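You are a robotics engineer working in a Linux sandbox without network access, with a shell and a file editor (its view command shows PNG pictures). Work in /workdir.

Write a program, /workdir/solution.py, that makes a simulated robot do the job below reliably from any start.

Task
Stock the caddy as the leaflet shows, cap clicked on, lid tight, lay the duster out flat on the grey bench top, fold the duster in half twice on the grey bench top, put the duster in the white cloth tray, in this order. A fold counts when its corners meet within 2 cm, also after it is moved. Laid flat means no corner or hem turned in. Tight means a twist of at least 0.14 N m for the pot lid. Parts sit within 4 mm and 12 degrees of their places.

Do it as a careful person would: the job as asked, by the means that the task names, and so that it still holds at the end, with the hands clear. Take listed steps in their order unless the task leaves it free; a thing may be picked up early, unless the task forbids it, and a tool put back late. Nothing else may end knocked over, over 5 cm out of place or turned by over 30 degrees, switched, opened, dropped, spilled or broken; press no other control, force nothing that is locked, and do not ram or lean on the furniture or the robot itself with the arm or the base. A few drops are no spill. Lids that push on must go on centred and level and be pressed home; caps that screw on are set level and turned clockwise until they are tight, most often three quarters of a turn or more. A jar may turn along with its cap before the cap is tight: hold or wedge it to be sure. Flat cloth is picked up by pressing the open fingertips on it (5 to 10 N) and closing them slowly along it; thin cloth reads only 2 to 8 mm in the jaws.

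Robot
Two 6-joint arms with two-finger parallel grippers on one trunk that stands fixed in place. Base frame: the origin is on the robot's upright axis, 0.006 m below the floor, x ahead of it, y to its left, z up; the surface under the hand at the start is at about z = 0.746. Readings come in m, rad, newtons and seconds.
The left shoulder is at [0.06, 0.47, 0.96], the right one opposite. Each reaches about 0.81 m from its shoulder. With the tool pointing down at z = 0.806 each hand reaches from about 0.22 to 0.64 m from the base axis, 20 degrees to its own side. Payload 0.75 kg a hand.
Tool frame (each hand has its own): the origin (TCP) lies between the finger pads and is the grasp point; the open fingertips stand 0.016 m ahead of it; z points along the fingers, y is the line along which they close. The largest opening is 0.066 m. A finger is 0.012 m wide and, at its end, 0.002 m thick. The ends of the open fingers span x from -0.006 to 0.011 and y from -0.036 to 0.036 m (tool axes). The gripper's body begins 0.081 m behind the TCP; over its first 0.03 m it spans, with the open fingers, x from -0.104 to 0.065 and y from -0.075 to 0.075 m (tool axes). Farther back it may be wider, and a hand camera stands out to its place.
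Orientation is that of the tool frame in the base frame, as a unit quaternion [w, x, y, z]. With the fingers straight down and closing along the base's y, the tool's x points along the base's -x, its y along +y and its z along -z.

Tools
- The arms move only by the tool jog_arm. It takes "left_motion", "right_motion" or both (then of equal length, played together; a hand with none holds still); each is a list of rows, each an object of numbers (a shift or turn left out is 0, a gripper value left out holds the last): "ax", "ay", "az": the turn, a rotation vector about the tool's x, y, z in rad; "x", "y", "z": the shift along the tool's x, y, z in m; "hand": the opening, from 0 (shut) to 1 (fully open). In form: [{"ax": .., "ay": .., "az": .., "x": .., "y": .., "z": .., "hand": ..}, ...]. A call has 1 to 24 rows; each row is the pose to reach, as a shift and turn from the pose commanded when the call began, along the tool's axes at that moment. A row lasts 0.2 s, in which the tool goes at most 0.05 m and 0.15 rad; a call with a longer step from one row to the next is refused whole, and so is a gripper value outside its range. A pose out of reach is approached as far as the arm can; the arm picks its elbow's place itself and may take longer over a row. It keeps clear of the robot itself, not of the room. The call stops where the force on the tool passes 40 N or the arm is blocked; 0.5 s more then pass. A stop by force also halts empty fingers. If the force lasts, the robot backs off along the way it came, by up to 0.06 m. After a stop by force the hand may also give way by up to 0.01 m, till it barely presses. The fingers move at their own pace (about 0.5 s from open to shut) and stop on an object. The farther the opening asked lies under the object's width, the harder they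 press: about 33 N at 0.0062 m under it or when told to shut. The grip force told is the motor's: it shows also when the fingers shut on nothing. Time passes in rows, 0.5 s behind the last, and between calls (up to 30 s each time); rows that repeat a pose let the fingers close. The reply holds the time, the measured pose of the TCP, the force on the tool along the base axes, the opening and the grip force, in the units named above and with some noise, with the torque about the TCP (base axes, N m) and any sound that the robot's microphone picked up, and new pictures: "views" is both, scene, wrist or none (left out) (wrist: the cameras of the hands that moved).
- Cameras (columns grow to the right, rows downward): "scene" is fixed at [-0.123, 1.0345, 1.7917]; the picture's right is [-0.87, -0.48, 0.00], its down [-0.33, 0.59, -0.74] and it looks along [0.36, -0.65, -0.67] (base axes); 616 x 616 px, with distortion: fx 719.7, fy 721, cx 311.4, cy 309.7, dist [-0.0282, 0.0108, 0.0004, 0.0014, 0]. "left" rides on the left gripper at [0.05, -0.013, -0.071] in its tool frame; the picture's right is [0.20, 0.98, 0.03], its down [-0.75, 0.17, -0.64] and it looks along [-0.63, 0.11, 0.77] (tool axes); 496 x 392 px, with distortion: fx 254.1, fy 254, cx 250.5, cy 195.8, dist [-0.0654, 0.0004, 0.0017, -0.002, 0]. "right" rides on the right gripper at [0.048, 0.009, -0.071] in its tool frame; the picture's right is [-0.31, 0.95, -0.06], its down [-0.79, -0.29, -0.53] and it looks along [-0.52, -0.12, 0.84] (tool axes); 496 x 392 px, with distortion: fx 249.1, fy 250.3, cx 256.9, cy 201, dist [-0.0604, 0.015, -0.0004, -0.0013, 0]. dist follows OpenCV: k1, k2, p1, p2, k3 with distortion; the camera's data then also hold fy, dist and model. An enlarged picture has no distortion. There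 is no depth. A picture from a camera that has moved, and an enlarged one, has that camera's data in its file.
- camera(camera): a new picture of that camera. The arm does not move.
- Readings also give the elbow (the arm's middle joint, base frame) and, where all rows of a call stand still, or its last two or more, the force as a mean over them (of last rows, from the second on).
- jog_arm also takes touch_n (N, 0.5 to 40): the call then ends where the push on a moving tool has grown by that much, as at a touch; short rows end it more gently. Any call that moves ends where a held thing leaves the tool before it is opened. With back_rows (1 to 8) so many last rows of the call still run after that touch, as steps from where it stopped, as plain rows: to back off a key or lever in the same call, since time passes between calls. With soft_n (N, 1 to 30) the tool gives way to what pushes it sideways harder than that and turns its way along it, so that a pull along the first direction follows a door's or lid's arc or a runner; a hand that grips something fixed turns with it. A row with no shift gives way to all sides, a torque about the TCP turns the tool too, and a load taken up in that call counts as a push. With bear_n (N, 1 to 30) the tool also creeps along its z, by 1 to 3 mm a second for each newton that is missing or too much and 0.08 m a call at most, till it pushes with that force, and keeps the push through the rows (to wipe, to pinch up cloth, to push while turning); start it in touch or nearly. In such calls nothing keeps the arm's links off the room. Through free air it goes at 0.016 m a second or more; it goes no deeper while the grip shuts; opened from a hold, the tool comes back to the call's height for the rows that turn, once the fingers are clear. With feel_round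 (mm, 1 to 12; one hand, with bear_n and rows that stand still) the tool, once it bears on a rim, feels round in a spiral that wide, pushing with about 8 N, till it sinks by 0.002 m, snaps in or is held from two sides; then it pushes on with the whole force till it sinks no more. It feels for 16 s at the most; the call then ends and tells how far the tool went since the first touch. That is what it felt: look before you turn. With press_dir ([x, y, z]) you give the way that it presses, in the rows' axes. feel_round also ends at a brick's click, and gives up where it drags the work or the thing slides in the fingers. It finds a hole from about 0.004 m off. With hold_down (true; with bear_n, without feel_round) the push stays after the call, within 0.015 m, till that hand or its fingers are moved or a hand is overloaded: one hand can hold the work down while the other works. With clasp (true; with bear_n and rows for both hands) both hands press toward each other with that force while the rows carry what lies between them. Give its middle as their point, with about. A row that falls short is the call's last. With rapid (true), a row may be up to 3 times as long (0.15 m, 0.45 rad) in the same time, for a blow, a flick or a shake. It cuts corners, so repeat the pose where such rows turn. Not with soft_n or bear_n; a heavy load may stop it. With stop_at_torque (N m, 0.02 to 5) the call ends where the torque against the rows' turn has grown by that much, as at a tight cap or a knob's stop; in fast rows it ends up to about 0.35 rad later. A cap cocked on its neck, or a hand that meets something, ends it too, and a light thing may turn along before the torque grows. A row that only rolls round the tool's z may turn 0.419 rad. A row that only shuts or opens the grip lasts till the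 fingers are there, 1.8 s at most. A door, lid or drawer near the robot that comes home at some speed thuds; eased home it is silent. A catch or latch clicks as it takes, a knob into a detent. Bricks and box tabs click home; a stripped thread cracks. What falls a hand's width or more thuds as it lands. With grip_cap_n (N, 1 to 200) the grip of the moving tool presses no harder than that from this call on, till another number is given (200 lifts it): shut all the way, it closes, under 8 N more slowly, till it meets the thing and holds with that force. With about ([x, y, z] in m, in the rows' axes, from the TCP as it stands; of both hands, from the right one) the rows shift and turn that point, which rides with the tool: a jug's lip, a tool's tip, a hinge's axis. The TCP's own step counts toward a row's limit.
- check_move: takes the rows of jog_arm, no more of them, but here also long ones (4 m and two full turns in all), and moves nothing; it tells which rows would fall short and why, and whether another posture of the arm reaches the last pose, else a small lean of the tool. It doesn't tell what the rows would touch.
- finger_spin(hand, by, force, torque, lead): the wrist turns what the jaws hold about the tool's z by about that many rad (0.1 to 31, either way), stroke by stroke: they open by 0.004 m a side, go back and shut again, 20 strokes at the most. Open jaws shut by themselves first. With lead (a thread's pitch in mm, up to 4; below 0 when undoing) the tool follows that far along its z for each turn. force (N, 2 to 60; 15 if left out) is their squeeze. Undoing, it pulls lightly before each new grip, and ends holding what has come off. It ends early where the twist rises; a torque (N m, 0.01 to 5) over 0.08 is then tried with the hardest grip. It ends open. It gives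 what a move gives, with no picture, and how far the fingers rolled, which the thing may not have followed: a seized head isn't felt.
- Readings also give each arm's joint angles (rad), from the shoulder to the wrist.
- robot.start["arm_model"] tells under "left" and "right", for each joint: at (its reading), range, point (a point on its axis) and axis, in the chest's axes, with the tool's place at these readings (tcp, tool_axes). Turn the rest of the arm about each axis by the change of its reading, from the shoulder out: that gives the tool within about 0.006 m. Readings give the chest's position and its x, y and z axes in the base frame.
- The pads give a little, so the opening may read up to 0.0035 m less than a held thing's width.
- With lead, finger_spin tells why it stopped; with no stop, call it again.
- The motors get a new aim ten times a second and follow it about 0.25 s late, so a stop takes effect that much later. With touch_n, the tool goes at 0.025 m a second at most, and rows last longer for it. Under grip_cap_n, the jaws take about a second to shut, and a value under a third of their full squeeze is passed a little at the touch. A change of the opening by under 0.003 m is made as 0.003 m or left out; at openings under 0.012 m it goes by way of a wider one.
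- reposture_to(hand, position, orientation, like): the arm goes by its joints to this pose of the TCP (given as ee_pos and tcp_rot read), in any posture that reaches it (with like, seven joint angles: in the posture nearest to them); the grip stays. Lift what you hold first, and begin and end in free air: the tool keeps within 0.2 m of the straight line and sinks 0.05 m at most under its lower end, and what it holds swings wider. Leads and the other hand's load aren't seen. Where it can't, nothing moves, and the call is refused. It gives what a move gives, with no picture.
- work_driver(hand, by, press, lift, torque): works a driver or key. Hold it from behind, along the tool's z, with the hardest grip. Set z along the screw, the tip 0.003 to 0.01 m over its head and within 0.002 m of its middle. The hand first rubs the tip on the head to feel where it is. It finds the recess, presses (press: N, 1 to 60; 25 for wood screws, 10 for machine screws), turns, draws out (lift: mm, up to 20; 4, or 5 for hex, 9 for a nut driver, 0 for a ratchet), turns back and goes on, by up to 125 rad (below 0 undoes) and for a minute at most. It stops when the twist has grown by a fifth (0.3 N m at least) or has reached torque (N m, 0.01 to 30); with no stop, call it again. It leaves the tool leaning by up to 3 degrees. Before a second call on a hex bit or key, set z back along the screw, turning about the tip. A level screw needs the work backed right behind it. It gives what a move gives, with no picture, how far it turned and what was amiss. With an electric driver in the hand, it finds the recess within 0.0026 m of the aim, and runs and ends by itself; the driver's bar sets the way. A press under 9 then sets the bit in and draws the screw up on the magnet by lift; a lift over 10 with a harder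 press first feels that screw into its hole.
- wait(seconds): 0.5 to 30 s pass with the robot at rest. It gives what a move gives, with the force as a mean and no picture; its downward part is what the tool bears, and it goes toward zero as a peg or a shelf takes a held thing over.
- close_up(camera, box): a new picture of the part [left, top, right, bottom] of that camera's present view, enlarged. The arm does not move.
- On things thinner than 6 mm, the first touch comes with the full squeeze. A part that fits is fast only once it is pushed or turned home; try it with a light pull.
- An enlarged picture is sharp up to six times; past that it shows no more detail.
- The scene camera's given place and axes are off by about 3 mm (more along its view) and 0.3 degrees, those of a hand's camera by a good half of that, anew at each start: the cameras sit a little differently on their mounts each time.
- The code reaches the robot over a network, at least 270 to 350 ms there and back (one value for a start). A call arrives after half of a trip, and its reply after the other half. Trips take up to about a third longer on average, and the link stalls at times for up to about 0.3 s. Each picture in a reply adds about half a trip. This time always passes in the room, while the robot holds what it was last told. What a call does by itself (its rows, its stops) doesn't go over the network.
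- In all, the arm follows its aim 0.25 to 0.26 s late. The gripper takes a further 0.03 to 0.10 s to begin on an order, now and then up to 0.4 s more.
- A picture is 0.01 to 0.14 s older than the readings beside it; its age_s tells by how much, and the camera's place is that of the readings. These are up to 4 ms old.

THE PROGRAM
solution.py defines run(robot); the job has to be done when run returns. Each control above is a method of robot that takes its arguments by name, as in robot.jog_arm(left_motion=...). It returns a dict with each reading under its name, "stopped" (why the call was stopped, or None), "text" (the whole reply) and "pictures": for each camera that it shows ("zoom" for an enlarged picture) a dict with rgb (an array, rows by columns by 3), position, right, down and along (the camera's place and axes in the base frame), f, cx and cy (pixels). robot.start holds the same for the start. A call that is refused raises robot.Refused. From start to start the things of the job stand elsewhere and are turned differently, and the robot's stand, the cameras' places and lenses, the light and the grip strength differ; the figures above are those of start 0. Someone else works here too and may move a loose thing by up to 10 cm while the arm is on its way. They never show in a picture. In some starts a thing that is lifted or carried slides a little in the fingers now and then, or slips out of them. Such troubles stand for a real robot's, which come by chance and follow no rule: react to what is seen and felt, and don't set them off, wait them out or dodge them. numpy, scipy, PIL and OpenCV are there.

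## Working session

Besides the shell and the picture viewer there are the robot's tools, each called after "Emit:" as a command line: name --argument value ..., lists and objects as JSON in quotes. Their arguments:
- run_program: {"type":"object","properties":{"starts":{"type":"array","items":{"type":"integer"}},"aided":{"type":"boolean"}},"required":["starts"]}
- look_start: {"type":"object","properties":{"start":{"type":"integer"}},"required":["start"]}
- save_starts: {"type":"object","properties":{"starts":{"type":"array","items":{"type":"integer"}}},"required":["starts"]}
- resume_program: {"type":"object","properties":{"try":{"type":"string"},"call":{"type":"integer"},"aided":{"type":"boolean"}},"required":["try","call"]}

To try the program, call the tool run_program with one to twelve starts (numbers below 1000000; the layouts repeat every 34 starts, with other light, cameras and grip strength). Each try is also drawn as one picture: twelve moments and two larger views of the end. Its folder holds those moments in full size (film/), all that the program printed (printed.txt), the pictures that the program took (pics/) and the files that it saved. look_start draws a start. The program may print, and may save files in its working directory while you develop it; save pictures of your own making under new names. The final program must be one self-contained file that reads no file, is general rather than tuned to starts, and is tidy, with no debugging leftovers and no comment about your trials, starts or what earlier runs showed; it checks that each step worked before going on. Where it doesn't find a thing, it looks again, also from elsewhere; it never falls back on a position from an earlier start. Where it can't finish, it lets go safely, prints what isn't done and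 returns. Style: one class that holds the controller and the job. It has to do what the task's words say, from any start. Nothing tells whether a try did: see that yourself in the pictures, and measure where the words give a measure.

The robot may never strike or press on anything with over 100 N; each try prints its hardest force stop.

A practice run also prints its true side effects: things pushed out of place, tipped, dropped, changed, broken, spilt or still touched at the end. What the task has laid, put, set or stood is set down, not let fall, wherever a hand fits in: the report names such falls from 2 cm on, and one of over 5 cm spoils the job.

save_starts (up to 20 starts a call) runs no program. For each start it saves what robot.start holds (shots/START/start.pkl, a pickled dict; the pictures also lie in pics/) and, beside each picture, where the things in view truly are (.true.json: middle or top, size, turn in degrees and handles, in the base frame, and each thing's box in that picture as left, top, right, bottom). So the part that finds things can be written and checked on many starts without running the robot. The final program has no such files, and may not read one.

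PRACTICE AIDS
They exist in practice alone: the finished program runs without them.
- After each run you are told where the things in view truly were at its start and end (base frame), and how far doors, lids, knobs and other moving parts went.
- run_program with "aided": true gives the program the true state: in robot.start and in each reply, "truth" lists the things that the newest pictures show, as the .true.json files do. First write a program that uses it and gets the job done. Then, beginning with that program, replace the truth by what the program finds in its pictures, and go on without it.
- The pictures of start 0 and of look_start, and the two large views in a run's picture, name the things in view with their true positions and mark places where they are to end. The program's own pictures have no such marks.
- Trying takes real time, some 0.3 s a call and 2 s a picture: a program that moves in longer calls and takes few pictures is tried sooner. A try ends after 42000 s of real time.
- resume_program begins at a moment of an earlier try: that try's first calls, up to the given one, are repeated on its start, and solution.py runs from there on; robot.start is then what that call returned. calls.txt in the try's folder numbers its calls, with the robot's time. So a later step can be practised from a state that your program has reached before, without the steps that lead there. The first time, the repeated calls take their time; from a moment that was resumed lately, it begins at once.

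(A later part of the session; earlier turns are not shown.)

```bash
cd /workdir && cat src/20_vision.py
```

```text
# ---------------------------------------------------------------- pictures

def camera_pose(picture):
    left, _, right = np.linalg.svd(np.array([picture["right"], picture["down"], picture["along"]]).T)
    return pose(left @ right, picture["position"])


def make_view(picture, frame, grey):
    """A picture freed of distortion and scaled so that the bench is about (1, 1, 1)."""
    lens = np.array([[picture["f"], 0, picture["cx"]],
                     [0, picture.get("fy", picture["f"]), picture["cy"]], [0, 0, 1]])
    image = np.ascontiguousarray(picture["rgb"])
    if "dist" in picture:
        image = cv2.undistort(image, lens, np.array(picture["dist"], float))
    image = cv2.GaussianBlur((image / grey).astype(np.float32), (0, 0), 0.8)
    return {"frame": frame, "eye": frame[:3, 3], "lens": lens, "image": image,
            "hsv": cv2.cvtColor(image, cv2.COLOR_RGB2HSV), "size": np.array(image.shape[1::-1])}


def project(view, points):
    seen = (np.asarray(points) - view["eye"]) @ view["frame"][:3, :3] @ view["lens"].T
    return seen[..., :2] / np.maximum(seen[..., 2:], 1e-6)


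def sight_lines(view, pixels):
    pixels = np.asarray(pixels, float)
    ones = np.ones(pixels.shape[:-1] + (1,))
    return np.concatenate([pixels, ones], -1) @ np.linalg.inv(view["lens"]).T @ view["frame"][:3, :3].T


def on_level(view, pixels, height):
    lines = sight_lines(view, pixels)
    return view["eye"] + lines * (height - view["eye"][2]) / np.minimum(lines[..., 2:], -1e-3)


def in_picture(view, pixels, margin=2):
    return ((pixels >= margin) & (pixels < view["size"] - margin)).all(-1)


def sample(image, pixels):
    """The image at an array of pixel positions; 0 outside of it."""
    count = pixels.size // 2
    table = np.resize(np.clip(pixels, -9, 9999).astype(np.float32), (count // 256 + 1, 256, 2))
    values = cv2.remap(image, table, None, cv2.INTER_LINEAR).reshape(-1, *image.shape[2:])
    return values[:count].reshape(pixels.shape[:-1] + image.shape[2:])


def tint(view, colour):
    """How well each pixel fits a colour, from 0 to 1."""
    if colour not in view:
        hue, saturation, value = cv2.split(view["hsv"])
        if colour == "black":
            share = ramp(value, 0.48, 0.34) * ramp(saturation * value, 0.14, 0.08)
        elif colour == "light":
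            share = 2 * np.clip(value * (1 - saturation) - 0.8, 0, 1)
        elif colour == "grey":
            share = ramp(value, 0.45, 0.62) * ramp(saturation, 0.2, 0.1)
        elif colour == "slate":
            share = ramp(value, 0.08, 0.16) * ramp(value, 1.25, 1.05) * ramp(saturation, 0.3, 0.15)
        else:
            middle, spread, least = HUES[colour]
            saturation = saturation + 0.3 * np.maximum(value - 1.5, 0)
            share = (ramp(np.abs((hue - middle + 180) % 360 - 180), spread + 4, spread - 4)
                     * ramp(saturation, least - 0.07, least + 0.07) * ramp(saturation * value, 0.03, 0.08))
            if colour == "blue":
                share = share * saturation * value
                strong = share[share > 0.15]
                share = np.minimum(share / (np.percentile(strong, 80) if strong.size > 30 else 1.0), 1.2)
        view[colour] = share.astype(np.float32)
    return view[colour]


def level_grid(centre, half, cell):
    """Points on a level square; the first index runs along y, the second along x."""
    steps = np.arange(-round(half / cell), round(half / cell) + 1) * cell
    x, y = np.meshgrid(steps, steps)
    return np.stack([x, y, 0 * x], -1) + centre


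def match_pattern(chart, grid, pattern, half, yaws, allowed=True):
    """For each yaw the best place of a level pattern in a chart: (score, pose), the best first."""
    local = level_grid(np.zeros(3), half, grid[0, 1, 0] - grid[0, 0, 0])
    found = []
    for yaw in yaws:
        x, y, _ = np.moveaxis(local @ about_z(yaw), -1, 0)
        weights = pattern(x, y).astype(np.float32)
        score = cv2.filter2D(chart.astype(np.float32), -1, weights / weights[weights > 0].sum(),
                             borderType=cv2.BORDER_CONSTANT)
        best = np.unravel_index((score + 9 * allowed).argmax(), score.shape)
        found.append((score[best], pose(about_z(yaw), grid[best])))
    return sorted(found, key=lambda entry: -entry[0])


def outside_box(x, y, size):
    return np.maximum(np.abs(x) - size[0] / 2, np.abs(y) - size[1] / 2)


def caddy_pattern(x, y):
    out = outside_box(x, y, CADDY_SIZE)
    holes = np.any([np.hypot(x - a, y - b) < r for a, b, r in HOLES.values()], 0)
    return np.where(holes, -2.0, np.where(out < 0, 1.0, -0.8 * (out < 0.012)))


def slab_pattern(x, y, size):
    out = outside_box(x, y, size)
    return np.where(out < 0, 1.0, -1.0 * (out < 0.2 * min(size[:2])))


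def line_outline(start, end, colour, step=0.002):
    parts = np.linspace(0.04, 0.96, max(2, int(length(end - start) / step)))[:, None]
    return start + parts * (end - start), np.tile(unit(end - start), (len(parts), 1)), colour


def arc_outline(centre, radius, start, end, colour, step=0.002):
    angles = np.linspace(start, end, max(4, int(abs(end - start) * radius / step)), endpoint=False)
    return centre + radius * heading(angles), heading(angles + np.sign(end - start) * np.pi / 2), colour


def frame_outline(corners, colour):
    return [line_outline(corners[i], corners[(i - 1) % 4], colour, 0.004) for i in range(4)]


def caddy_outline(eye):
    """Edges are given as points, directions and the colour that the eye sees on their left."""
    return ([arc_outline(np.array([x, y, CADDY_SIZE[2]]), r, 2 * np.pi, 0, "blue", 0.0025)
             for x, y, r in HOLES.values()] + frame_outline(box_corners(CADDY_SIZE), "blue"))


def band_outline(bands, eye):
    """The borders of coloured bands round the z axis, as they are seen from the eye."""
    edges = []
    for radius, low, high, colour, low_face, high_face in bands:
        front = bearing(eye)
        half = np.arccos(min(1.0, radius / (np.hypot(eye[0], eye[1]) + 1e-9)))
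        left, right = front - half, front + half
        wall = half > 0.1 and high > low
        if wall:
            edges.append(line_outline(radius * heading(right) + low * UP, radius * heading(right) + high * UP, colour))
            edges.append(line_outline(radius * heading(left) + high * UP, radius * heading(left) + low * UP, colour))
        if high_face and eye[2] > high:
            edges.append(arc_outline(high * UP, radius, right, (left if wall else right) + 2 * np.pi, colour))
        elif wall:
            edges.append(arc_outline(high * UP, radius, right, left, colour))
        if low_face and eye[2] < low:
            edges.append(arc_outline(low * UP, radius, left, right - 2 * np.pi, colour))
        elif wall:
            edges.append(arc_outline(low * UP, radius, left, right, colour))
    return edges


def bar_outline(name, eye):
    """The edges of a bar that are seen from the eye; two of its sides face along y."""
    sides, high, colour = BARS[name]
    angles = np.pi / 2 + np.arange(sides) * 2 * np.pi / sides
    seen = heading(angles) @ eye > RADIUS[name] + 0.02 * length(eye)
    low = RADIUS[name] / np.cos(np.pi / sides) * heading(angles - np.pi / sides)
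    top, edges = low + high * UP, band_outline(BRISTLES, eye) if name == "brush" else []
    for i in range(sides):
        after = (i + 1) % sides
        if seen[i - 1] and not seen[i]:
            edges.append(line_outline(low[i], top[i], colour, 0.004))
        elif seen[i] and not seen[i - 1]:
            edges.append(line_outline(top[i], low[i], colour, 0.004))
        elif seen[i] and sides < 8:
            edges.append(line_outline(top[i], low[i], "any", 0.0015 * sides))
        if seen[i] != (eye[2] > high):
            edges.append(line_outline(*top[[after, i] if seen[i] else [i, after]], colour, 0.001))
        if seen[i] != (eye[2] < 0):
            edges.append(line_outline(*low[[i, after] if seen[i] else [after, i]], colour, 0.001))
    return edges


def outline_of(name):
    """The function that gives a thing's edges for a place of the eye."""
    if name in BANDS:
        return lambda eye: band_outline(BANDS[name], eye)
    if name in BARS:
        return lambda eye: bar_outline(name, eye)
    if name == "caddy":
        return caddy_outline
    if name == "leaflet":
        board = np.array([EX, unit(LEAFLET_RISE), 0 * UP])
        edges = (frame_outline((box_corners((0.138, 0.069, 0)) + [0.13, 0.0655, 0]) @ board, "blue") * 2
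                 + frame_outline(box_corners((LEAFLET_WIDTH, length(LEAFLET_RISE), 0)) @ board
                                 + LEAFLET_RISE / 2, "any"))
    elif name == "tray":
        edges = frame_outline(box_corners(TRAY_SIZE), "light")
    else:
        edges = frame_outline(box_corners(REST_SIZE), "wood")
    return lambda eye: edges


def likely_poses(view, outline, centres, yaws, gap):
    """The poses, the best first, at which an outline has its colours inside and not outside."""
    tiles = np.unique(np.round(centres[:, 0] / 0.1) * 1000 + np.round(centres[:, 1] / 0.1), return_inverse=True)[1]
    found = []
    for tile, yaw in itertools.product(np.unique(tiles), yaws):
        spots, rotation = centres[tiles == tile], about_z(yaw)
        eye = (view["eye"] - spots.mean(0)) @ rotation
        edges = outline(eye)
        stride = max(1, sum(len(edge[0]) for edge in edges) // 45)
        scores = []
        for points, directions, colour in edges:
            across = gap * unit(np.cross(eye - points, directions))
            pixels = [project(view, spots[:, None] + side[::stride] @ rotation.T)
                      for side in (points + across, points - across)]
            inner, outer = (sample(view["image"] if colour == "any" else tint(view, colour), side) for side in pixels)
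            step = 3 * length(inner - outer) if colour == "any" else inner - outer
            scores.append(np.clip(step * (3 if colour in ("light", "blue") else 1), -1, 1)
                          * in_picture(view, pixels[0]) * in_picture(view, pixels[1]))
        score = np.hstack(scores).mean(1) if scores else np.zeros(1)
        found.append((score.max(), pose(rotation, spots[score.argmax()])))
    distinct = []
    for score, frame in sorted(found, key=lambda entry: -entry[0])[:200]:
        if all(length(frame[:3, 3] - other[:3, 3]) > 0.025 for _, other in distinct):
            distinct.append((score, frame))
    return distinct


def contrast(first, second):
    """How plainly two colours differ, from 0 to 1."""
    step = length(first - second) / (0.3 + 0.2 * length(first + second))
    return step / (step + 0.12)


def agreement(view, outline, frames, gap):
    """For each of some like poses, how well an outline lies on edges with its colours inside."""
    eye, scores = carry(inverse(frames[0]), view["eye"]), [np.zeros((len(frames), 1))]
    gap = max(gap, 1.2 * length(eye) / view["lens"][0, 0])
    for points, directions, colour in outline(eye):
        across = gap * unit(np.cross(eye - points, directions))
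        inner, outer = (project(view, side @ frames[:, :3, :3].transpose(0, 2, 1) + frames[:, None, :3, 3])
                        for side in (points + across, points - across))
        score = contrast(sample(view["image"], inner), sample(view["image"], outer))
        if colour != "any":
            score *= sample(tint(view, colour), inner)
        if colour in HUES:
            score *= 1 - 0.7 * sample(tint(view, colour), outer)
        scores.append(score * in_picture(view, inner) * in_picture(view, outer))
    return np.hstack(scores).mean(1)


def polish(views, outline, start, spread, pivot):
    """Search at random round a pose for the one that agrees best with some views: (score, pose)."""
    random, to_pivot = np.random.default_rng(0), pose(np.eye(3), pivot)
    middle, shape = np.zeros(6), np.eye(6)
    for gap in (0.003, 0.0025, 0.002, 0.0015, 0.0012, 0.001, 0.0008, 0.0007, 0.0007):
        draws = middle + np.vstack([np.zeros(6), random.normal(size=(200, 6)) @ np.linalg.cholesky(shape).T])
        frames = start @ to_pivot @ np.array([nudge(draw * spread) for draw in draws]) @ inverse(to_pivot)
        scores = np.mean([agreement(view, outline, frames, gap) for view in views], 0)
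        order = np.argsort(0.002 * (draws ** 2).sum(1) - scores)
        best = draws[order[:20]]
        middle, shape = best.mean(0), 0.15 * shape + 0.85 * np.cov(best.T)
    return scores[order[0]], frames[order[0]]


def lying_poses(view, name, centre, half):
    """Likely poses, the best first, of a bar that lies near a place."""
    _, high, colour = BARS[name]
    cell, found = 0.0016, []
    local = level_grid(np.zeros(3), half + high / 2, cell)
    long, wide = round(high / 2 / cell), round(1.15 * RADIUS[name] / cell)
    for yaw in np.arange(0, np.pi, 0.06):
        grid = local @ about_z(yaw).T + centre
        pixels = project(view, grid)
        chart, share = sample(view["image"], pixels), sample(tint(view, colour), pixels)
        borders = []
        for axis, offset, run, play in ((0, wide, (2 * long, 1), (3, 1)), (1, long, (1, wide + 1), (1, 9))):
            for way in (-1, 1):
                edge = contrast(np.roll(chart, 1, axis), np.roll(chart, -1, axis)) * np.roll(share, way, axis)
                edge *= 1 - 0.7 * np.roll(share, -2 * way, axis) * (colour in HUES)
                borders.append(np.roll(cv2.dilate(cv2.blur(edge, run), np.ones(play)), -way * offset, axis))
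        score = ((borders[0] * borders[1]) ** 2 * borders[2] * borders[3]).clip(0) ** (1 / 6)
        score *= cv2.blur(share, (2 * long, wide + 1)) * (length(local) < half)
        for _ in range(3):
            middle = grid[np.unravel_index(score.argmax(), score.shape)]
            found.append((score.max(), yaw, middle))
            score *= length(grid - middle) > 0.015
    distinct = []
    for score, yaw, middle in sorted(found, key=lambda entry: -entry[0]):
        if len(distinct) < 4 and all(length(middle - carry(other, high / 2 * UP)) > 0.012 for _, other in distinct):
            rotations = [about_z(yaw + way) @ about_y(np.pi / 2) @ about_z(np.pi / 2) for way in (0, np.pi)]
            frames = [pose(rotation, middle - high / 2 * rotation[:, 2]) for rotation in rotations]
            ends = [sample(tint(view, "brass"), project(view, carry(frame, np.outer([0.09, 0.098, 0.106], UP)))).sum()
                    for frame in frames]
            distinct.append((score, frames[np.argmax(ends)]))
    return distinct


def trace_edges(view, frame, edges, reach):
    """Look across each model edge for the true one.

    Gives the model points, the normals of the planes through the eye and the
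    edges found, and a weight that is 0 where nothing was found.
    """
    local = np.vstack([edge[0] for edge in edges])
    colours = np.concatenate([[edge[2]] * len(edge[0]) for edge in edges])
    points = carry(frame, local)
    pixels = project(view, points)
    along = unit(project(view, points + 1e-4 * np.vstack([edge[1] for edge in edges]) @ frame[:3, :3].T) - pixels)
    outward = np.stack([-along[:, 1], along[:, 0]], -1)
    span = max(2.5, reach * view["lens"][0, 0] / np.median(length(points - view["eye"])))
    step = max(0.5, span / 30)
    gap = max(1, round(2.0 / step))
    count = int(span / step)
    offsets = np.arange(-count - gap, count + gap + 1) * step
    across = pixels[:, None] + offsets[:, None] * outward[:, None]
    slope = length(np.gradient(sample(view["image"], across), axis=1))[:, gap:-gap] / min(step, 1.0)
    score = np.sqrt(slope)
    for colour in set(colours) - {"any", "slate"}:
        share = sample(tint(view, colour), across[colours == colour])
        score[colours == colour] *= ramp(share[:, :-2 * gap] - share[:, 2 * gap:], 0.03, 0.5)
    offsets = offsets[gap:-gap]
    best = (score * (1 - 0.4 * (offsets / span) ** 2)).argmax(1)
    rows = np.arange(len(best))
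    near = slope * (np.abs(offsets - offsets[best][:, None]) <= max(2.5, step))
    near = np.maximum(near - 0.6 * near.max(1, keepdims=True), 1e-12)
    found = pixels + outward * ((near * offsets).sum(1) / near.sum(1))[:, None]
    weight = ramp(score[rows, best], 0.08, 0.16) * in_picture(view, found, 4)
    planes = unit(np.cross(sight_lines(view, found), sight_lines(view, found + along)))
    return local, planes, weight


def fit_pose(views, outline, start, spread, reaches, pivot=(0.0, 0.0, 0.0), noise=0.001):
    """Fit a thing's pose to its edges in some views.

    spread tells how far the pose may be from start: three turns about the pivot
    and three shifts, in the thing's own axes.  Gives the pose, for each view the
    share of the outline that was found, and the information matrix.
    """
    six, spread = np.zeros(6), np.maximum(spread, 1e-6)
    to_pivot = pose(np.eye(3), pivot)
    frame, shares, information = start, [0.0] * len(views), np.eye(6)
    for reach in reaches:
        traces = []
        for index, view in enumerate(views):
            edges = outline(carry(inverse(frame), view["eye"]))
            if edges:
                traces.append((index, view, *trace_edges(view, frame, edges, reach)))
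        for _ in range(4):
            information, pull = np.diag(spread ** -2.0), -six / spread ** 2
            for index, view, local, planes, weight in traces:
                error = ((carry(frame, local) - view["eye"]) * planes).sum(1)
                pixel = length(frame[:3, 3] - view["eye"]) / view["lens"][0, 0]
                shares[index] = np.mean((weight > 0.3) & (np.abs(error) < 0.0005 + 0.7 * pixel))
                weight = weight / (1 + (error / (0.3 * reach + 0.3 * pixel)) ** 2) ** 2 / noise ** 2
                normals = planes @ frame[:3, :3]
                rates = np.hstack([np.cross(local - pivot, normals), normals])
                information += rates.T @ (rates * weight[:, None])
                pull -= rates.T @ (weight * error)
            six = six + np.linalg.solve(information, pull)
            frame = start @ to_pivot @ nudge(six) @ inverse(to_pivot)
    return frame, np.array(shares), information


def align_caddy(view, guess):
    """The caddy's pose in a view whose own orientation may be some degrees off."""
    chart = cv2.resize(np.minimum(tint(view, "blue"), 1), None, fx=0.25, fy=0.25, interpolation=cv2.INTER_AREA)
    pixels = np.stack(np.meshgrid(np.arange(chart.shape[1]), np.arange(chart.shape[0])), -1) * 4 + 1.5
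    middle = carry(guess, CADDY_SIZE[2] * UP) - view["eye"]
    centred = hinge(swing(middle, sight_lines(view, view["size"] / 2)), view["eye"])
    lines, pad, trials = sight_lines(view, pixels), 60, []
    for roll, nearer in itertools.product(np.arange(-4, 5) * 0.045, (-0.02, 0.0, 0.02)):
        frame = centred @ hinge(turn(unit(middle) * roll), view["eye"]) @ shifted(guess, unit(middle) * nearer)
        eye, local = carry(inverse(frame), view["eye"]), lines @ frame[:3, :3]
        spots = eye + local * (CADDY_SIZE[2] - eye[2]) / np.minimum(local[..., 2:], -1e-3)
        weights = caddy_pattern(spots[..., 0], spots[..., 1]).astype(np.float32)
        _, score, _, corner = cv2.minMaxLoc(cv2.matchTemplate(np.pad(chart - 0.4, pad), weights, cv2.TM_CCORR))
        ends = sight_lines(view, [view["size"] / 2, view["size"] / 2 + 4 * (np.array(corner) - pad)])
        trials.append((score, hinge(swing(*ends), view["eye"]) @ frame))
    start = max(trials, key=lambda trial: trial[0])[1]
    return fit_pose([view], caddy_outline, start, [0.05] * 3 + [0.02] * 3,
                    (0.006, 0.004, 0.003, 0.002, 0.001, 0.0005), noise=0.0002)
```

```bash
cd /workdir && cat src/30_control.py src/35_plan.py
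```

```text
class Job:
    """The controller of both arms and the job that they do."""

    def __init__(self, robot):
        self.robot = robot
        self.now = dict(robot.start)
        pictures = robot.start["pictures"]
        self.wide = dict(pictures)
        self.grey = {name: np.full(3, 155.0) for name in pictures}
        self.scene_frame = camera_pose(pictures["scene"])
        self.q = {hand: self.read_joints(hand) for hand in HANDS}
        self.aim = {hand: self.q[hand] - GRAVITY_LAG for hand in HANDS}
        self.going = {hand: np.zeros(6) for hand in HANDS}
        self.sag = {hand: GRAVITY_LAG for hand in HANDS}
        self.stand = {hand: np.eye(4) for hand in HANDS}
        self.zero = {hand: np.zeros(6) for hand in HANDS}
        self.mount = {hand: inverse(self.tool(hand)) @ camera_pose(pictures[hand]) for hand in HANDS}
        self.told_mount = dict(self.mount)
        self.level = BENCH_HEIGHT
        self.place = {}
        self.held = {hand: None for hand in HANDS}
        self.lost = {}
        self.stocker = "left"

    # ------------------------------------------------------------ readings

    def call(self, control, **arguments):
        reply = getattr(self.robot, control)(**arguments)
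        self.now.update(reply)
        for hand in HANDS:
            if hand + "_ee_pos" in reply:
                self.q[hand] = self.read_joints(hand)
        return reply

    def read_joints(self, hand):
        """The joint readings, sharpened by the tool's position, which is told more finely."""
        q = np.array(self.now[hand + "_joint angles"])[JOINTS]
        rates = joint_rates(hand, q)[3:]
        miss = np.array(self.now[hand + "_ee_pos"]) - forward(hand, q)[:3, 3]
        return q + rates.T @ np.linalg.solve(rates @ rates.T + 0.1 * np.eye(3), miss)

    @staticmethod
    def sharpen(hand, q, tool):
        """The joint readings near q that give this reading of the tool's pose."""
        weights = np.repeat([0.3, 1.0], 3)
        here = inverse(forward(hand, q))
        rates = np.array([six_of(here @ forward(hand, q + 1e-5 * step)) for step in np.eye(6)]) * weights / 1e-5
        return q + np.linalg.solve(rates @ rates.T + 1e-4 * np.eye(6), rates @ (six_of(here @ tool) * weights))

    def tool(self, hand, q=None):
        """Where the tool truly is, now or at these joint readings."""
        return self.stand[hand] @ forward(hand, (self.q[hand] if q is None else q) + self.zero[hand])

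    def posture(self, hand, tool):
        """The joint readings at which the tool truly has this pose."""
        return backward(hand, inverse(self.stand[hand]) @ tool) - self.zero[hand]

    def width(self, hand):
        return self.now[hand + "_grip_width"]

    def force(self, hand):
        return np.array(self.now[hand + "_wrist_force"])

    # ------------------------------------------------------------ motion

    def lead(self, hand, path):
        """Aims that run ahead of a joint path by what gravity and friction will hold each joint back."""
        anchor, aims = self.q[hand], []
        for q in path:
            moved = ((q - anchor) * self.going[hand] > 0) | (np.abs(q - anchor) > 0.35 * FRICTION_LAG)
            self.going[hand] = np.where(moved, np.sign(q - anchor), self.going[hand])
            anchor = np.where(moved, q, anchor)
            aims.append(q - self.sag[hand] + self.going[hand] * FRICTION_LAG)
        return np.array(aims)

    def strain(self, hand, q, force):
        """How far the aims must lie beyond a posture for the fingers to push straight down."""
        return -force * joint_rates(hand, q + self.zero[hand], PADS)[5] / STIFFNESS

    def play(self, aims, widths=None, **options):
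        """Send joint aims for one or both arms as rows; gives the last reply."""
        count = max(len(path) for path in aims.values())
        frames = {hand: [forward(hand, q) for q in [self.aim[hand], *path] + [path[-1]] * (count - len(path))]
                  for hand, path in aims.items()}
        rows = {hand: [] for hand in aims}
        for i in range(count):
            steps = [six_of(inverse(path[i]) @ path[i + 1]) for path in frames.values()]
            pieces = int(max(max(length(step[:3]) / 0.148, length(step[3:]) / 0.049) for step in steps)) + 1
            for hand, path in frames.items():
                opening = (widths or {}).get(hand)
                opening = opening if opening is None else np.broadcast_to(opening, count)[i]
                rows[hand] += [(between(path[i], path[i + 1], (k + 1) / pieces), opening) for k in range(pieces)]
        origin = {hand: path[0] for hand, path in frames.items()}
        total = len(next(iter(rows.values())))
        for chunk in np.array_split(np.arange(total), -(-total // 24)):
            motions = {}
            for hand in aims:
                motions[hand + "_motion"] = [self.row(inverse(origin[hand]) @ rows[hand][i][0], rows[hand][i][1])
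                                             for i in chunk]
                origin[hand] = rows[hand][chunk[-1]][0]
            reply = self.call("jog_arm", **motions, **options)
            reply["whole"] = not reply["stopped"] and "out of reach" not in reply["text"]
            if not reply["whole"]:
                break
        for hand, path in aims.items():
            self.aim[hand] = np.array(path[-1])
            if not reply["whole"]:
                self.aim[hand], self.sag[hand], self.going[hand] = self.q[hand], GRAVITY_LAG, np.zeros(6)
        return reply

    @staticmethod
    def row(step, opening=None):
        row = dict(zip(("ax", "ay", "az", "x", "y", "z"), map(float, six_of(step))))
        if opening is not None:
            row["hand"] = float(np.clip(opening / OPENING, 0, 1))
        return row

    def follow(self, paths, widths=None, touching=False):
        """Move one or both arms along joint paths; in free air, learn how far they sag."""
        if any(q[1] > JOINT_HIGH[1] + 0.06 or q[2] < JOINT_LOW[2] - 0.15 for path in paths.values() for q in path):
            raise RuntimeError("a way leads out of reach")
        reply = self.play({hand: self.lead(hand, path) for hand, path in paths.items()}, widths)
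        if reply["stopped"]:
            raise RuntimeError(reply["stopped"])
        if reply["whole"] and not touching:
            for hand in paths:
                change = self.q[hand] - self.aim[hand] + self.going[hand] * FRICTION_LAG - self.sag[hand]
                self.sag[hand] = self.sag[hand] + np.clip(change - 0.5 * np.clip(change, -0.005, 0.005), -0.03, 0.03)

    @staticmethod
    def eased(rows):
        """The parts of a way that its rows reach, with a soft start and end."""
        steps = np.r_[0.5, np.ones(max(0, int(np.ceil(rows - 1.25)))), 0.55, 0.2]
        return np.cumsum(steps) / steps.sum()

    def joint_path(self, hand, start, end, step=0.045):
        frames = [forward(hand, q) for q in np.linspace(start, end, 7)]
        moves = np.array([six_of(inverse(a) @ b) for a, b in zip(frames, frames[1:])])
        rows = max(6 * length(moves[:, :3]).max() / 0.14, 6 * length(moves[:, 3:]).max() / step,
                   np.abs(end - start).max() / 0.25)
        return [start + part * (end - start) for part in self.eased(rows)]

    def straight_path(self, hand, start, end, step=0.02):
        move = six_of(inverse(start) @ end)
        rows = max(length(move[:3]) / 0.12, length(move[3:]) / step)
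        return [self.posture(hand, between(start, end, part)) for part in self.eased(rows)]

    def slide(self, hand, goal, step=0.02, width=None, touching=False):
        self.follow({hand: self.straight_path(hand, self.tool(hand), goal, step)}, {hand: width}, touching)

    def approach(self, hand, goal, gaps, way=-UP):
        """Near a pose by stages, so that the arm learns its lag without turning back."""
        for gap in gaps:
            self.slide(hand, shifted(goal, -gap * way), 0.012)
            if length(self.tool(hand)[:3, 3] - goal[:3, 3] + gap * way) > 0.018:
                raise RuntimeError("something is in the hand's way")

    def set_jaws(self, hand, width):
        return self.play({hand: [self.aim[hand]]}, {hand: width})

    def stir(self, hand, radius):
        """Swing the fingertips once round by the wrist alone."""
        tool = forward(hand, self.aim[hand])
        wrist = carry(tool, -HAND_LENGTH * UP)
        swings = radius / (HAND_LENGTH + 0.03) * heading(np.arange(10) * 0.7 + 900 * radius)
        self.play({hand: [backward(hand, hinge(turn(way), wrist) @ tool) for way in swings] + [self.aim[hand]]})

    def push(self, hand, force):
        """Push straight down for a moment; gives what was heard."""
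        aim, strain = self.aim[hand], self.strain(hand, self.q[hand], force)
        parts = np.r_[np.linspace(0, 1, int(force / 3) + 2)[1:], 1, 1, 0.5, 0]
        return self.play({hand: aim + np.outer(parts, strain)})["text"]


    # ------------------------------------------------------------ keeping clear

    def clearance(self, hand, q, width=OPENING, skip=(), load=None):
        """How near an arm and its load come to the bench and the things on it."""
        tool = self.tool(hand, q)
        points = carry(tool, hand_points(width))
        load = load or self.held[hand]
        if load:
            points = np.vstack([points, carry(tool @ load[1], body_points(load[0]))])
            skip = (*skip, load[0])
        forearm = self.arm_spine(hand, q)[8:14]
        girth = np.r_[np.zeros(len(points)), np.full(len(forearm), 0.04)]
        points = np.vstack([points, forearm[:, :3]])
        gaps = [distance_to(name, frame, points) for name, frame in self.place.items() if name not in skip]
        if "bench" not in skip:
            gaps.append(points[:, 2] - self.level)
        return (np.min(gaps, 0) - girth).min()

    def arm_gap(self, postures):
        left, right = (self.arm_spine(hand, postures[hand]) for hand in HANDS)
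        return (length(left[:, None, :3] - right[:, :3]) - left[:, 3:] - right[:, 3]).min()

    def route(self, hand, goal):
        """A joint path to a posture: straight if that is clear, else by way of raised ones."""
        start = self.q[hand]
        wanted = min(0.04, 0.8 * self.clearance(hand, start), 0.8 * self.clearance(hand, goal))

        def raised(q, height, drawn):
            tool = self.tool(hand, q)
            back = unit(flat(SHOULDER[hand] - tool[:3, 3])) * drawn
            lifted = shifted(tool, max(0.0, self.level + height - tool[2, 3]) * UP + back)
            return np.clip(self.posture(hand, lifted), JOINT_LOW, JOINT_HIGH)

        detours = [[]] + [[raised(start, height, 0.0), raised((start + goal) / 2, height, drawn),
                           raised(goal, height, 0.0)] for drawn in (0.0, 0.12) for height in (0.2, 0.28, 0.36)]
        options = []
        for detour in detours:
            stops = [start, *detour, goal]
            path = [q for a, b in zip(stops, stops[1:]) if np.abs(a - b).max() > 0.003
                    for q in self.joint_path(hand, a, b)] or [goal]
            options.append((min(self.clearance(hand, q) for q in path), path))
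            if options[-1][0] >= wanted:
                break
        return max(options, key=lambda option: option[0])[1]

    def make_room(self, hand, postures, watch=None):
        """Take the other arm away if it is near these postures or hides the points to watch."""
        other = OTHER[hand]
        near = min(self.arm_gap({hand: q, other: self.q[other]}) for q in postures) < 0.04
        if near or (watch is not None and self.hidden(other, self.q[other], watch) > 0):
            spines = np.vstack([self.arm_spine(hand, q)[:, :3] for q in postures])
            self.follow({other: self.route(other, self.resting_posture(other, watch, spines))})

    def travel(self, hand, goal, width=None):
        path = self.route(hand, goal)
        self.make_room(hand, path)
        self.follow({hand: path}, {hand: width})

    def park(self, points):
        """Take both arms out of the scene camera's way to some points."""
        goals = {hand: self.resting_posture(hand, points) for hand in HANDS}
        paths = {hand: self.route(hand, q) for hand, q in goals.items() if np.abs(q - self.q[hand]).max() > 0.05}
        if paths:
            self.follow(paths)

    def within_reach(self, hand, rotation, tips, level_jaws=False):
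        """The pose with the fingertips at a place, leaned outward as far as the arm needs it."""
        tool = pose(rotation, tips - rotation @ TIPS)
        axis = np.cross(unit(flat(tips - SHOULDER[hand])), UP)
        if level_jaws:
            axis = rotation[:, 1] * np.sign(rotation[:, 1] @ axis)

        def strained(lean):
            q = self.posture(hand, hinge(turn(axis * lean), tips) @ tool)
            return q[1] > JOINT_HIGH[1] - 0.02 or q[2] < 0.68 or q[4] > 1.85

        lean = 0.0
        if strained(lean):
            for step in 0.6 * 0.5 ** np.arange(9):
                lean += step * strained(lean + step)
        return hinge(turn(axis * lean), tips) @ tool
```

```bash
cd /workdir && cat src/40_look.py src/50_find.py
```

```text
    # ------------------------------------------------------------ cameras

    def camera_frame(self, camera):
        return self.scene_frame if camera == "scene" else self.tool(camera) @ self.mount[camera]

    def wide_pixels(self, camera, points, frame=None):
        """Where points show in a camera's plain picture."""
        wide = self.wide[camera]
        seen = carry(inverse(self.camera_frame(camera) if frame is None else frame), points)
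        slopes = np.clip(seen[:, :2] / np.maximum(seen[:, 2:], 1e-3), -1.5, 1.5)
        slopes *= 1 + wide.get("dist", [0.0])[0] * (slopes ** 2).sum(1, keepdims=True)
        return slopes * wide["f"] + [wide["cx"], wide["cy"]]

    def look(self, camera, points=None, margin=6):
        """A new view of a camera: all of it, or enlarged on some points."""
        if points is None:
            picture = self.call("camera", camera=camera)["pictures"][camera]
        else:
            size = np.array(self.wide[camera]["rgb"].shape[1::-1])
            pixels = np.clip(self.wide_pixels(camera, points), 0, size)
            half = np.clip(np.ptp(pixels, axis=0) / 2 + margin, size / 12, size / 2 - 1)
            middle = np.clip((pixels.min(0) + pixels.max(0)) / 2, half, size - 1 - half)
            box = [int(value) for value in np.r_[middle - half, middle + half]]
            picture = self.call("close_up", camera=camera, box=box)["pictures"]["zoom"]
        if camera == "scene":
            return make_view(picture, self.scene_frame, self.grey[camera])
        tool = camera_pose(picture) @ inverse(self.told_mount[camera])
        self.q[camera] = self.sharpen(camera, self.q[camera], tool)
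        return make_view(picture, self.camera_frame(camera), self.grey[camera])

    def balance(self, camera, view, centre):
        """Correct a camera's white balance by the bench round a place."""
        colours = sample(view["image"], project(view, level_grid(centre, 0.22, 0.008))).reshape(-1, 3)
        value = colours.mean(1)
        plain = (value > 0.4) & (np.ptp(colours, axis=1) < 0.35 * value)
        if plain.sum() > 60:
            self.grey[camera] = self.grey[camera] * np.percentile(colours[plain], 60, axis=0)

    def gaze(self, hand):
        """The direction, in tool axes, in which the hand's camera sees past the fingers."""
        tips = unit(TIP * UP - self.mount[hand][:3, 3])
        return about_y(0.2) @ unit(tips * [1, 0, 1])

    def viewing_pose(self, hand, target, rotation, distance):
        return pose(rotation, target - rotation @ (self.gaze(hand) * distance + self.mount[hand][:3, 3]))

    def arm_spine(self, hand, q):
        """Points along an arm, with the radius that it has there."""
        elbow, tool = arm_frames(hand, q + self.zero[hand])
        wrist, body = carry(tool, [[0, 0, -HAND_LENGTH], [-0.02, 0, -0.1]])
        links = [(SHOULDER[hand] - 0.12 * UP, elbow, 0.06), (elbow, wrist, 0.055), (wrist, body, 0.09),
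                 (body, tool[:3, 3], 0.045)]
        return np.vstack([np.c_[np.linspace(a, b, 7), np.full(7, radius)] for a, b, radius in links])

    def hidden(self, hand, q, points):
        """The share of some points that an arm would hide from the scene camera."""
        spine = self.arm_spine(hand, q)
        gaps = segment_gap(spine[:, None, :3], self.scene_frame[:3, 3], np.asarray(points)[None])
        return (gaps < spine[:, 3:]).any(0).mean()

    def resting_posture(self, hand, points=None, away_from=None):
        """A raised posture near the present one that hides little and leaves room for the other arm."""
        options = []
        for inward, reach in itertools.product(np.arange(-1.75, 0.6, 0.25), (0.22, 0.34, 0.46)):
            way = SENSE[hand] * inward
            q = backward(hand, pose(pointing_down(way), SHOULDER[hand] + reach * heading(way) + 0.11 * UP))
            cost = 0.02 * np.abs(q - self.q[hand])[:3].sum()
            if points is not None:
                cost += self.hidden(hand, q, points)
            if away_from is not None:
                spine = self.arm_spine(hand, q)
                cost += 20 * max(0.0, 0.2 - (length(spine[:, None, :3] - away_from).min(1) - spine[:, 3]).min())
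            options.append((cost, q))
        return min(options, key=lambda option: option[0])[1]

    # ------------------------------------------------------------ calibration

    def caddy_corners(self, frame=None, margin=0.0):
        frame = self.place["caddy"] if frame is None else frame
        return carry(frame, box_corners(np.array(CADDY_SIZE) + [2 * margin, 2 * margin, 0]))

    def search_caddy(self, camera):
        """The caddy's pose as a camera sees it, with the fit's information, or None."""
        view = self.look(camera)
        grid = level_grid(np.array([0.45, 0.0, self.level + CADDY_SIZE[2]]), 0.9, 0.004)[:, 90:-90]
        chart = sample(np.minimum(tint(view, "blue"), 1), project(view, grid))
        tried = []
        for _, top in match_pattern(chart, grid, caddy_pattern, 0.125, np.arange(72) * np.pi / 36):
            guess = shifted(top, -CADDY_SIZE[2] * UP)
            if any(np.abs(self.caddy_corners(guess) - corners).max() < 0.05 for corners in tried):
                continue
            tried.append(self.caddy_corners(guess))
            frame, shares, information = align_caddy(self.look(camera, self.caddy_corners(guess, 0.015)), guess)
            if shares[0] > 0.55 and frame[2, 2] > 0.98:
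                return frame, information
            if len(tried) == 4:
                break
        return None

    def find_caddy(self):
        """Find the caddy, and level the scene camera and take the bench's height by it."""
        middle = np.array([0.45, 0.1, self.level])
        area = level_grid(middle, 0.5, 0.05)[:, 6:-5].reshape(-1, 3)
        for points in (area, area[area[:, 1] > 0.2], area[area[:, 1] < 0.2]):
            self.park(points)
            self.balance("scene", self.look("scene"), middle)
            found = self.search_caddy("scene")
            if found:
                break
        else:
            raise RuntimeError("the caddy was not found")
        seen, information = inverse(self.scene_frame) @ found[0], found[1]
        told = camera_pose(self.wide["scene"])
        root = np.linalg.cholesky(information).T

        def unpack(x):
            return told @ nudge(x[:6]), pose(about_z(bearing(found[0][:, 0]) + x[6]), found[0][:3, 3] + x[7:])

        def misfit(x):
            camera, caddy = unpack(x)
            return np.r_[root @ six_of(inverse(camera @ seen) @ caddy), x[:3] / 0.004, x[3:6] / 0.003]

        self.scene_frame, self.place["caddy"] = unpack(least_squares(misfit, np.zeros(10), x_scale=0.003).x)
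        self.level = self.place["caddy"][2, 3]

    def calibration_postures(self, hand, count):
        """Raised postures, as unlike each other as can be, from which the hand sees the caddy."""
        random = np.random.default_rng(0)
        target = carry(self.place["caddy"], CADDY_SIZE[2] * UP)
        way, far = bearing(target - SHOULDER[hand]), length(flat(target - SHOULDER[hand]))
        blocker = self.arm_spine(OTHER[hand], self.q[OTHER[hand]])
        options = []
        for _ in range(2500):
            rotation = pointing_down(way + random.uniform(-1.7, 1.7), random.uniform(0, 1.2),
                                     way + random.uniform(-2.2, 2.2))
            tool = self.viewing_pose(hand, target, rotation, random.uniform(0.3, max(0.5, far - 0.2)))
            q = self.posture(hand, tool)
            eye = carry(tool, self.mount[hand][:3, 3])
            if (joint_room(q) > 0.12 and abs(q[3]) < 1.3 and abs(q[5]) < 1.9 and unit(eye - target)[2] > 0.42
                    and self.clearance(hand, q) > 0.07 and tool[2, 3] > self.level + 0.21
                    and (segment_gap(blocker[:, :3], eye, target) > blocker[:, 3] + 0.05).all()):
                options.append(q)
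        if len(options) < count:
            return []
        options = np.array(options)
        spread = options * [2.0, 2.0, 1.5, 1.0, 1.5, 0.8]
        chosen = [length(options - self.q[hand]).argmin()]
        while len(chosen) < count:
            chosen.append(length(spread[:, None] - spread[chosen]).min(1).argmax())
        tour = [chosen.pop(0)]
        while chosen:
            tour.append(chosen.pop(np.abs(options[chosen] - options[tour[-1]]).max(1).argmin()))
        return options[tour]

    def calibrate(self, hand):
        """Find how an arm stands, where its joints' zeros lie and how its camera sits."""
        mount, sightings = self.mount[hand], []
        spread = np.array([0.005, 0.005, 0.02, 0.008, 0.008, 0.004, 0.008, 0.008, 0.05, 0.04, 0.05,
                           0.002, 0.002, 0.002, 0.0015, 0.0015, 0.002])

        def adopt(x):
            x = x * spread
            self.stand[hand] = shifted(hinge(turn(x[:3]), SHOULDER[hand]), x[3:6])
            self.zero[hand], self.mount[hand] = np.r_[0.0, x[6:11]], mount @ nudge(x[11:])

        def misfit(x):
            adopt(x)
            return np.concatenate([root @ six_of(inverse(self.tool(hand, q) @ self.mount[hand] @ seen) @ caddy)
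                                   for q, seen, root, caddy in sightings] + [x])

        x = np.zeros(len(spread))
        for q in self.calibration_postures(hand, 7):
            self.travel(hand, q)
            if len(sightings) < 2:
                self.balance(hand, self.look(hand), self.place["caddy"][:3, 3] - 0.1 * EX)
            view = self.look(hand, self.caddy_corners(), 14 if len(sightings) > 1 else 34)
            frame, shares, information = align_caddy(view, self.place["caddy"])
            self.note('calib', hand, shares, (frame - self.place["caddy"])[:3, 3] * 1000)  #D
            if shares[0] > 0.55:
                doubt = np.linalg.inv(information) + np.diag([5e-4] * 3 + [2e-4] * 3) ** 2
                sightings.append((self.q[hand], inverse(view["frame"]) @ frame,
                                  np.linalg.cholesky(np.linalg.inv(doubt)).T, self.place["caddy"]))
                x = least_squares(misfit, x, loss="soft_l1", f_scale=3.0, max_nfev=12).x
                adopt(x)
        self.note('calibrated', hand, len(sightings), np.degrees(self.zero[hand]), x, np.abs(misfit(x)[:-17]).max(initial=0))  #D
        return len(sightings) >= 4

    # ------------------------------------------------------------ finding things

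    def work_area(self, cell):
        spots = level_grid(np.array([0.48, 0.0, self.level]), 0.85, cell).reshape(-1, 3)
        reach = np.min([length(flat(spots - SHOULDER[hand])) for hand in HANDS], 0)
        return spots[(reach < 0.86) & (spots[:, 0] > 0.1)]

    def extent(self, name, frame=None, margin=0.0):
        """The corners of a box round a thing."""
        frame = self.place[name] if frame is None else frame
        if name == "leaflet":
            return carry(frame, box_corners((LEAFLET_WIDTH + 2 * margin, 0.146 + 2 * margin, 0.27)) + [0, 0.073, 0])
        size = BOXES[name] if name in BOXES else (2 * RADIUS[name], 2 * RADIUS[name], HEIGHT[name])
        return carry(frame, box_corners(np.array(size) + [2 * margin, 2 * margin, 0]))

    def on_leaflet(self, view, points):
        """Whether points show against the leaflet, whose prints look like the things."""
        if "leaflet" not in self.place:
            return np.zeros(len(points), bool)
        local = inverse(self.place["leaflet"])
        eye, points = carry(local, view["eye"]), carry(local, points)
        normal = np.cross(EX, unit(LEAFLET_RISE))
        hits = eye + (points - eye) * (eye @ normal / np.maximum((eye - points) @ normal, 1e-6))[:, None]
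        return (np.abs(hits[:, 0]) < LEAFLET_WIDTH / 2) & (hits[:, 2] > 0) & (points @ normal < 0.01)

    def guesses(self, name, view, centres):
        """Likely poses of a thing that stands on the bench."""
        outline = outline_of(name)
        if name == "leaflet":
            probe = np.array([0.03, -0.13, 0.06])
        else:
            probe = self.extent(name, np.eye(4))[0, 2] * (0.5 if name in ("can", "oil") else 1.0) * UP
            centres = centres[~self.on_leaflet(view, centres + probe)]
        colour = cv2.dilate(tint(view, outline(EX + UP)[0][2]), np.ones((3, 3) if name in BANDS else (25, 25)))
        centres = centres[sample(colour, project(view, centres + probe)) > 0.15]
        if not len(centres):
            return []
        if name in BANDS:
            return likely_poses(view, outline, centres, [0.0], 0.003)
        if name == "leaflet":
            return likely_poses(view, outline, centres, np.arange(-2.5, -0.6, 0.1), 0.008)
        size = BOXES[name]
        grid = level_grid(centres.mean(0) + 0.8 * probe, np.abs(centres - centres.mean(0)).max() + size[0], 0.005)
        chart = sample(np.minimum(tint(view, outline(UP)[0][2]), 1), project(view, grid))
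        chart *= ~self.on_leaflet(view, grid.reshape(-1, 3)).reshape(chart.shape)
        allowed, found = np.zeros(chart.shape, bool), []
        allowed[tuple(np.round((centres - grid[0, 0])[:, 1::-1] / 0.005).astype(int).T)] = True
        for _ in range(3):
            score, top = match_pattern(chart, grid, lambda x, y: slab_pattern(x, y, size), 0.7 * max(size) + 0.02,
                                       np.arange(0, np.pi, 0.1), allowed)[0]
            found.append((score, shifted(top, -0.8 * probe)))
            chart *= length(grid - top[:3, 3]) > 0.7 * max(size)
        return found

    def confirm(self, name, camera, guess, doubt=0.02):
        """Look closely where a thing is thought to stand; gives how well it fits, and its pose."""
        view = self.look(camera, self.extent(name, guess, doubt))
        found = self.guesses(name, view, level_grid(guess[:3, 3], doubt, 0.002 if name in BANDS else 0.005).reshape(-1, 3))
        if not found:
            return 0.0, guess
        small = name in BANDS
        frame, shares, _ = fit_pose([view], outline_of(name), found[0][1], [0, 0, 0.1 * (not small), 0.01, 0.01, 0],
                                    (0.004, 0.002, 0.001) if small else (0.012, 0.007, 0.004))
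        self.note('confirm', name, camera, found[0][0], shares[0], frame[:3, 3] * 1000, np.degrees(bearing(frame[:, 0])), self.miss(name, frame))  #D
        self.draw(view, outline_of(name), frame, name)  #D
        return (shares[0] if small else found[0][0]), frame

    def search(self, name, camera, view):
        """Look for a thing all over a view, and note its place if it is there."""
        best = (0.0, None)
        for score, guess in self.guesses(name, view, self.work_area(0.004 if name in BANDS else 0.008))[:4]:
            taken = [other for other, frame in self.place.items() if other != name and other != "rest"
                     and segment_gap(self.extent(other).mean(0), view["eye"], guess[:3, 3] + 0.013 * UP) < 0.022]
            if score > 0.25 and best[0] < 0.75 and not (name == "cap" and "can" in taken):
                best = max(best, self.confirm(name, camera, guess), key=lambda entry: entry[0])
        if best[0] > (0.6 if name in BANDS else 0.3):
            self.place[name] = best[1]

    def hover(self, hand, target, distance, yaw=0.0, lean=0.0):
        """Bring a hand's camera over a place, as nearly from above as the arm allows."""
        for more in np.arange(0, 1.3, 0.1):
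            way = bearing(target - SHOULDER[hand])
            q = self.posture(hand, self.viewing_pose(hand, target, pointing_down(way + yaw, lean + more, way),
                                                     distance * (1 + 0.4 * more)))
            if joint_room(q) > 0.05 and self.clearance(hand, q) > 0.03:
                self.travel(hand, q, OPENING)
                return True
        return False

    def nearer_hand(self, place):
        return min(HANDS, key=lambda hand: length(place - SHOULDER[hand]))

    def outlooks(self, near):
        """Ever new views of the bench, as (camera, view, the place looked at), beginning near a place."""
        area = self.work_area(0.06)
        area = area[(area[:, 0] > 0.22) & (np.abs(area[:, 1] - near[1]) < 0.7)]
        weights = 0.1 + np.exp(-(length(area - near) / 0.25) ** 2)
        for _ in range(3):
            self.park(np.repeat(area, np.round(8 * weights / weights.max()).astype(int), 0))
            yield "scene", self.look("scene"), near
            weights *= [0.05 + any(self.hidden(hand, self.q[hand], [spot]) for hand in HANDS) for spot in area]
        spots = self.work_area(0.24)
        spots = spots[(np.abs(spots[:, 1]) < 0.6) & (spots[:, 0] < 0.6)] + 0.1 * EX
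        for spot in [near, *spots[np.argsort(length(spots - near))]]:
            hand = self.nearer_hand(spot)
            if not self.held[hand] and self.hover(hand, spot, 0.34):
                yield hand, self.look(hand), spot

    def survey(self, names, near, limit=14):
        """Look for things that stand on the bench until all are found."""
        for name in names:
            self.place.pop(name, None)
        for camera, view, _ in itertools.islice(self.outlooks(near), limit):
            for name in names:
                if name not in self.place:
                    self.search(name, camera, view)
            if all(name in self.place for name in names):
                break

    def find_bars(self, names, near):
        """Look from two sides for bars that lie near a place."""
        hand, views = self.nearer_hand(near), []
        centre = flat(near) + (self.level + 0.014) * UP
        for yaw in (-0.7, 0.7):
            if self.hover(hand, centre, 0.31, yaw):
                views.append(self.look(hand, centre + 0.17 * heading(np.arange(8) * np.pi / 4)))
        for name in names:
            guesses = [frame for view in views for score, frame in lying_poses(view, name, centre, 0.14) if score > 0.2]
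            score, frame = max((polish(views, outline_of(name), guess, [0.06, 0.06, 0.1, 0.003, 0.006, 0.003],
                                       0.05 * UP) for guess in guesses), key=lambda entry: entry[0], default=(0, None))
            self.note('bar', name, score, frame is not None and self.miss(name, frame))  #D
            if score > (0.46 if name == "stone" else 0.33):
                self.place[name] = frame
```

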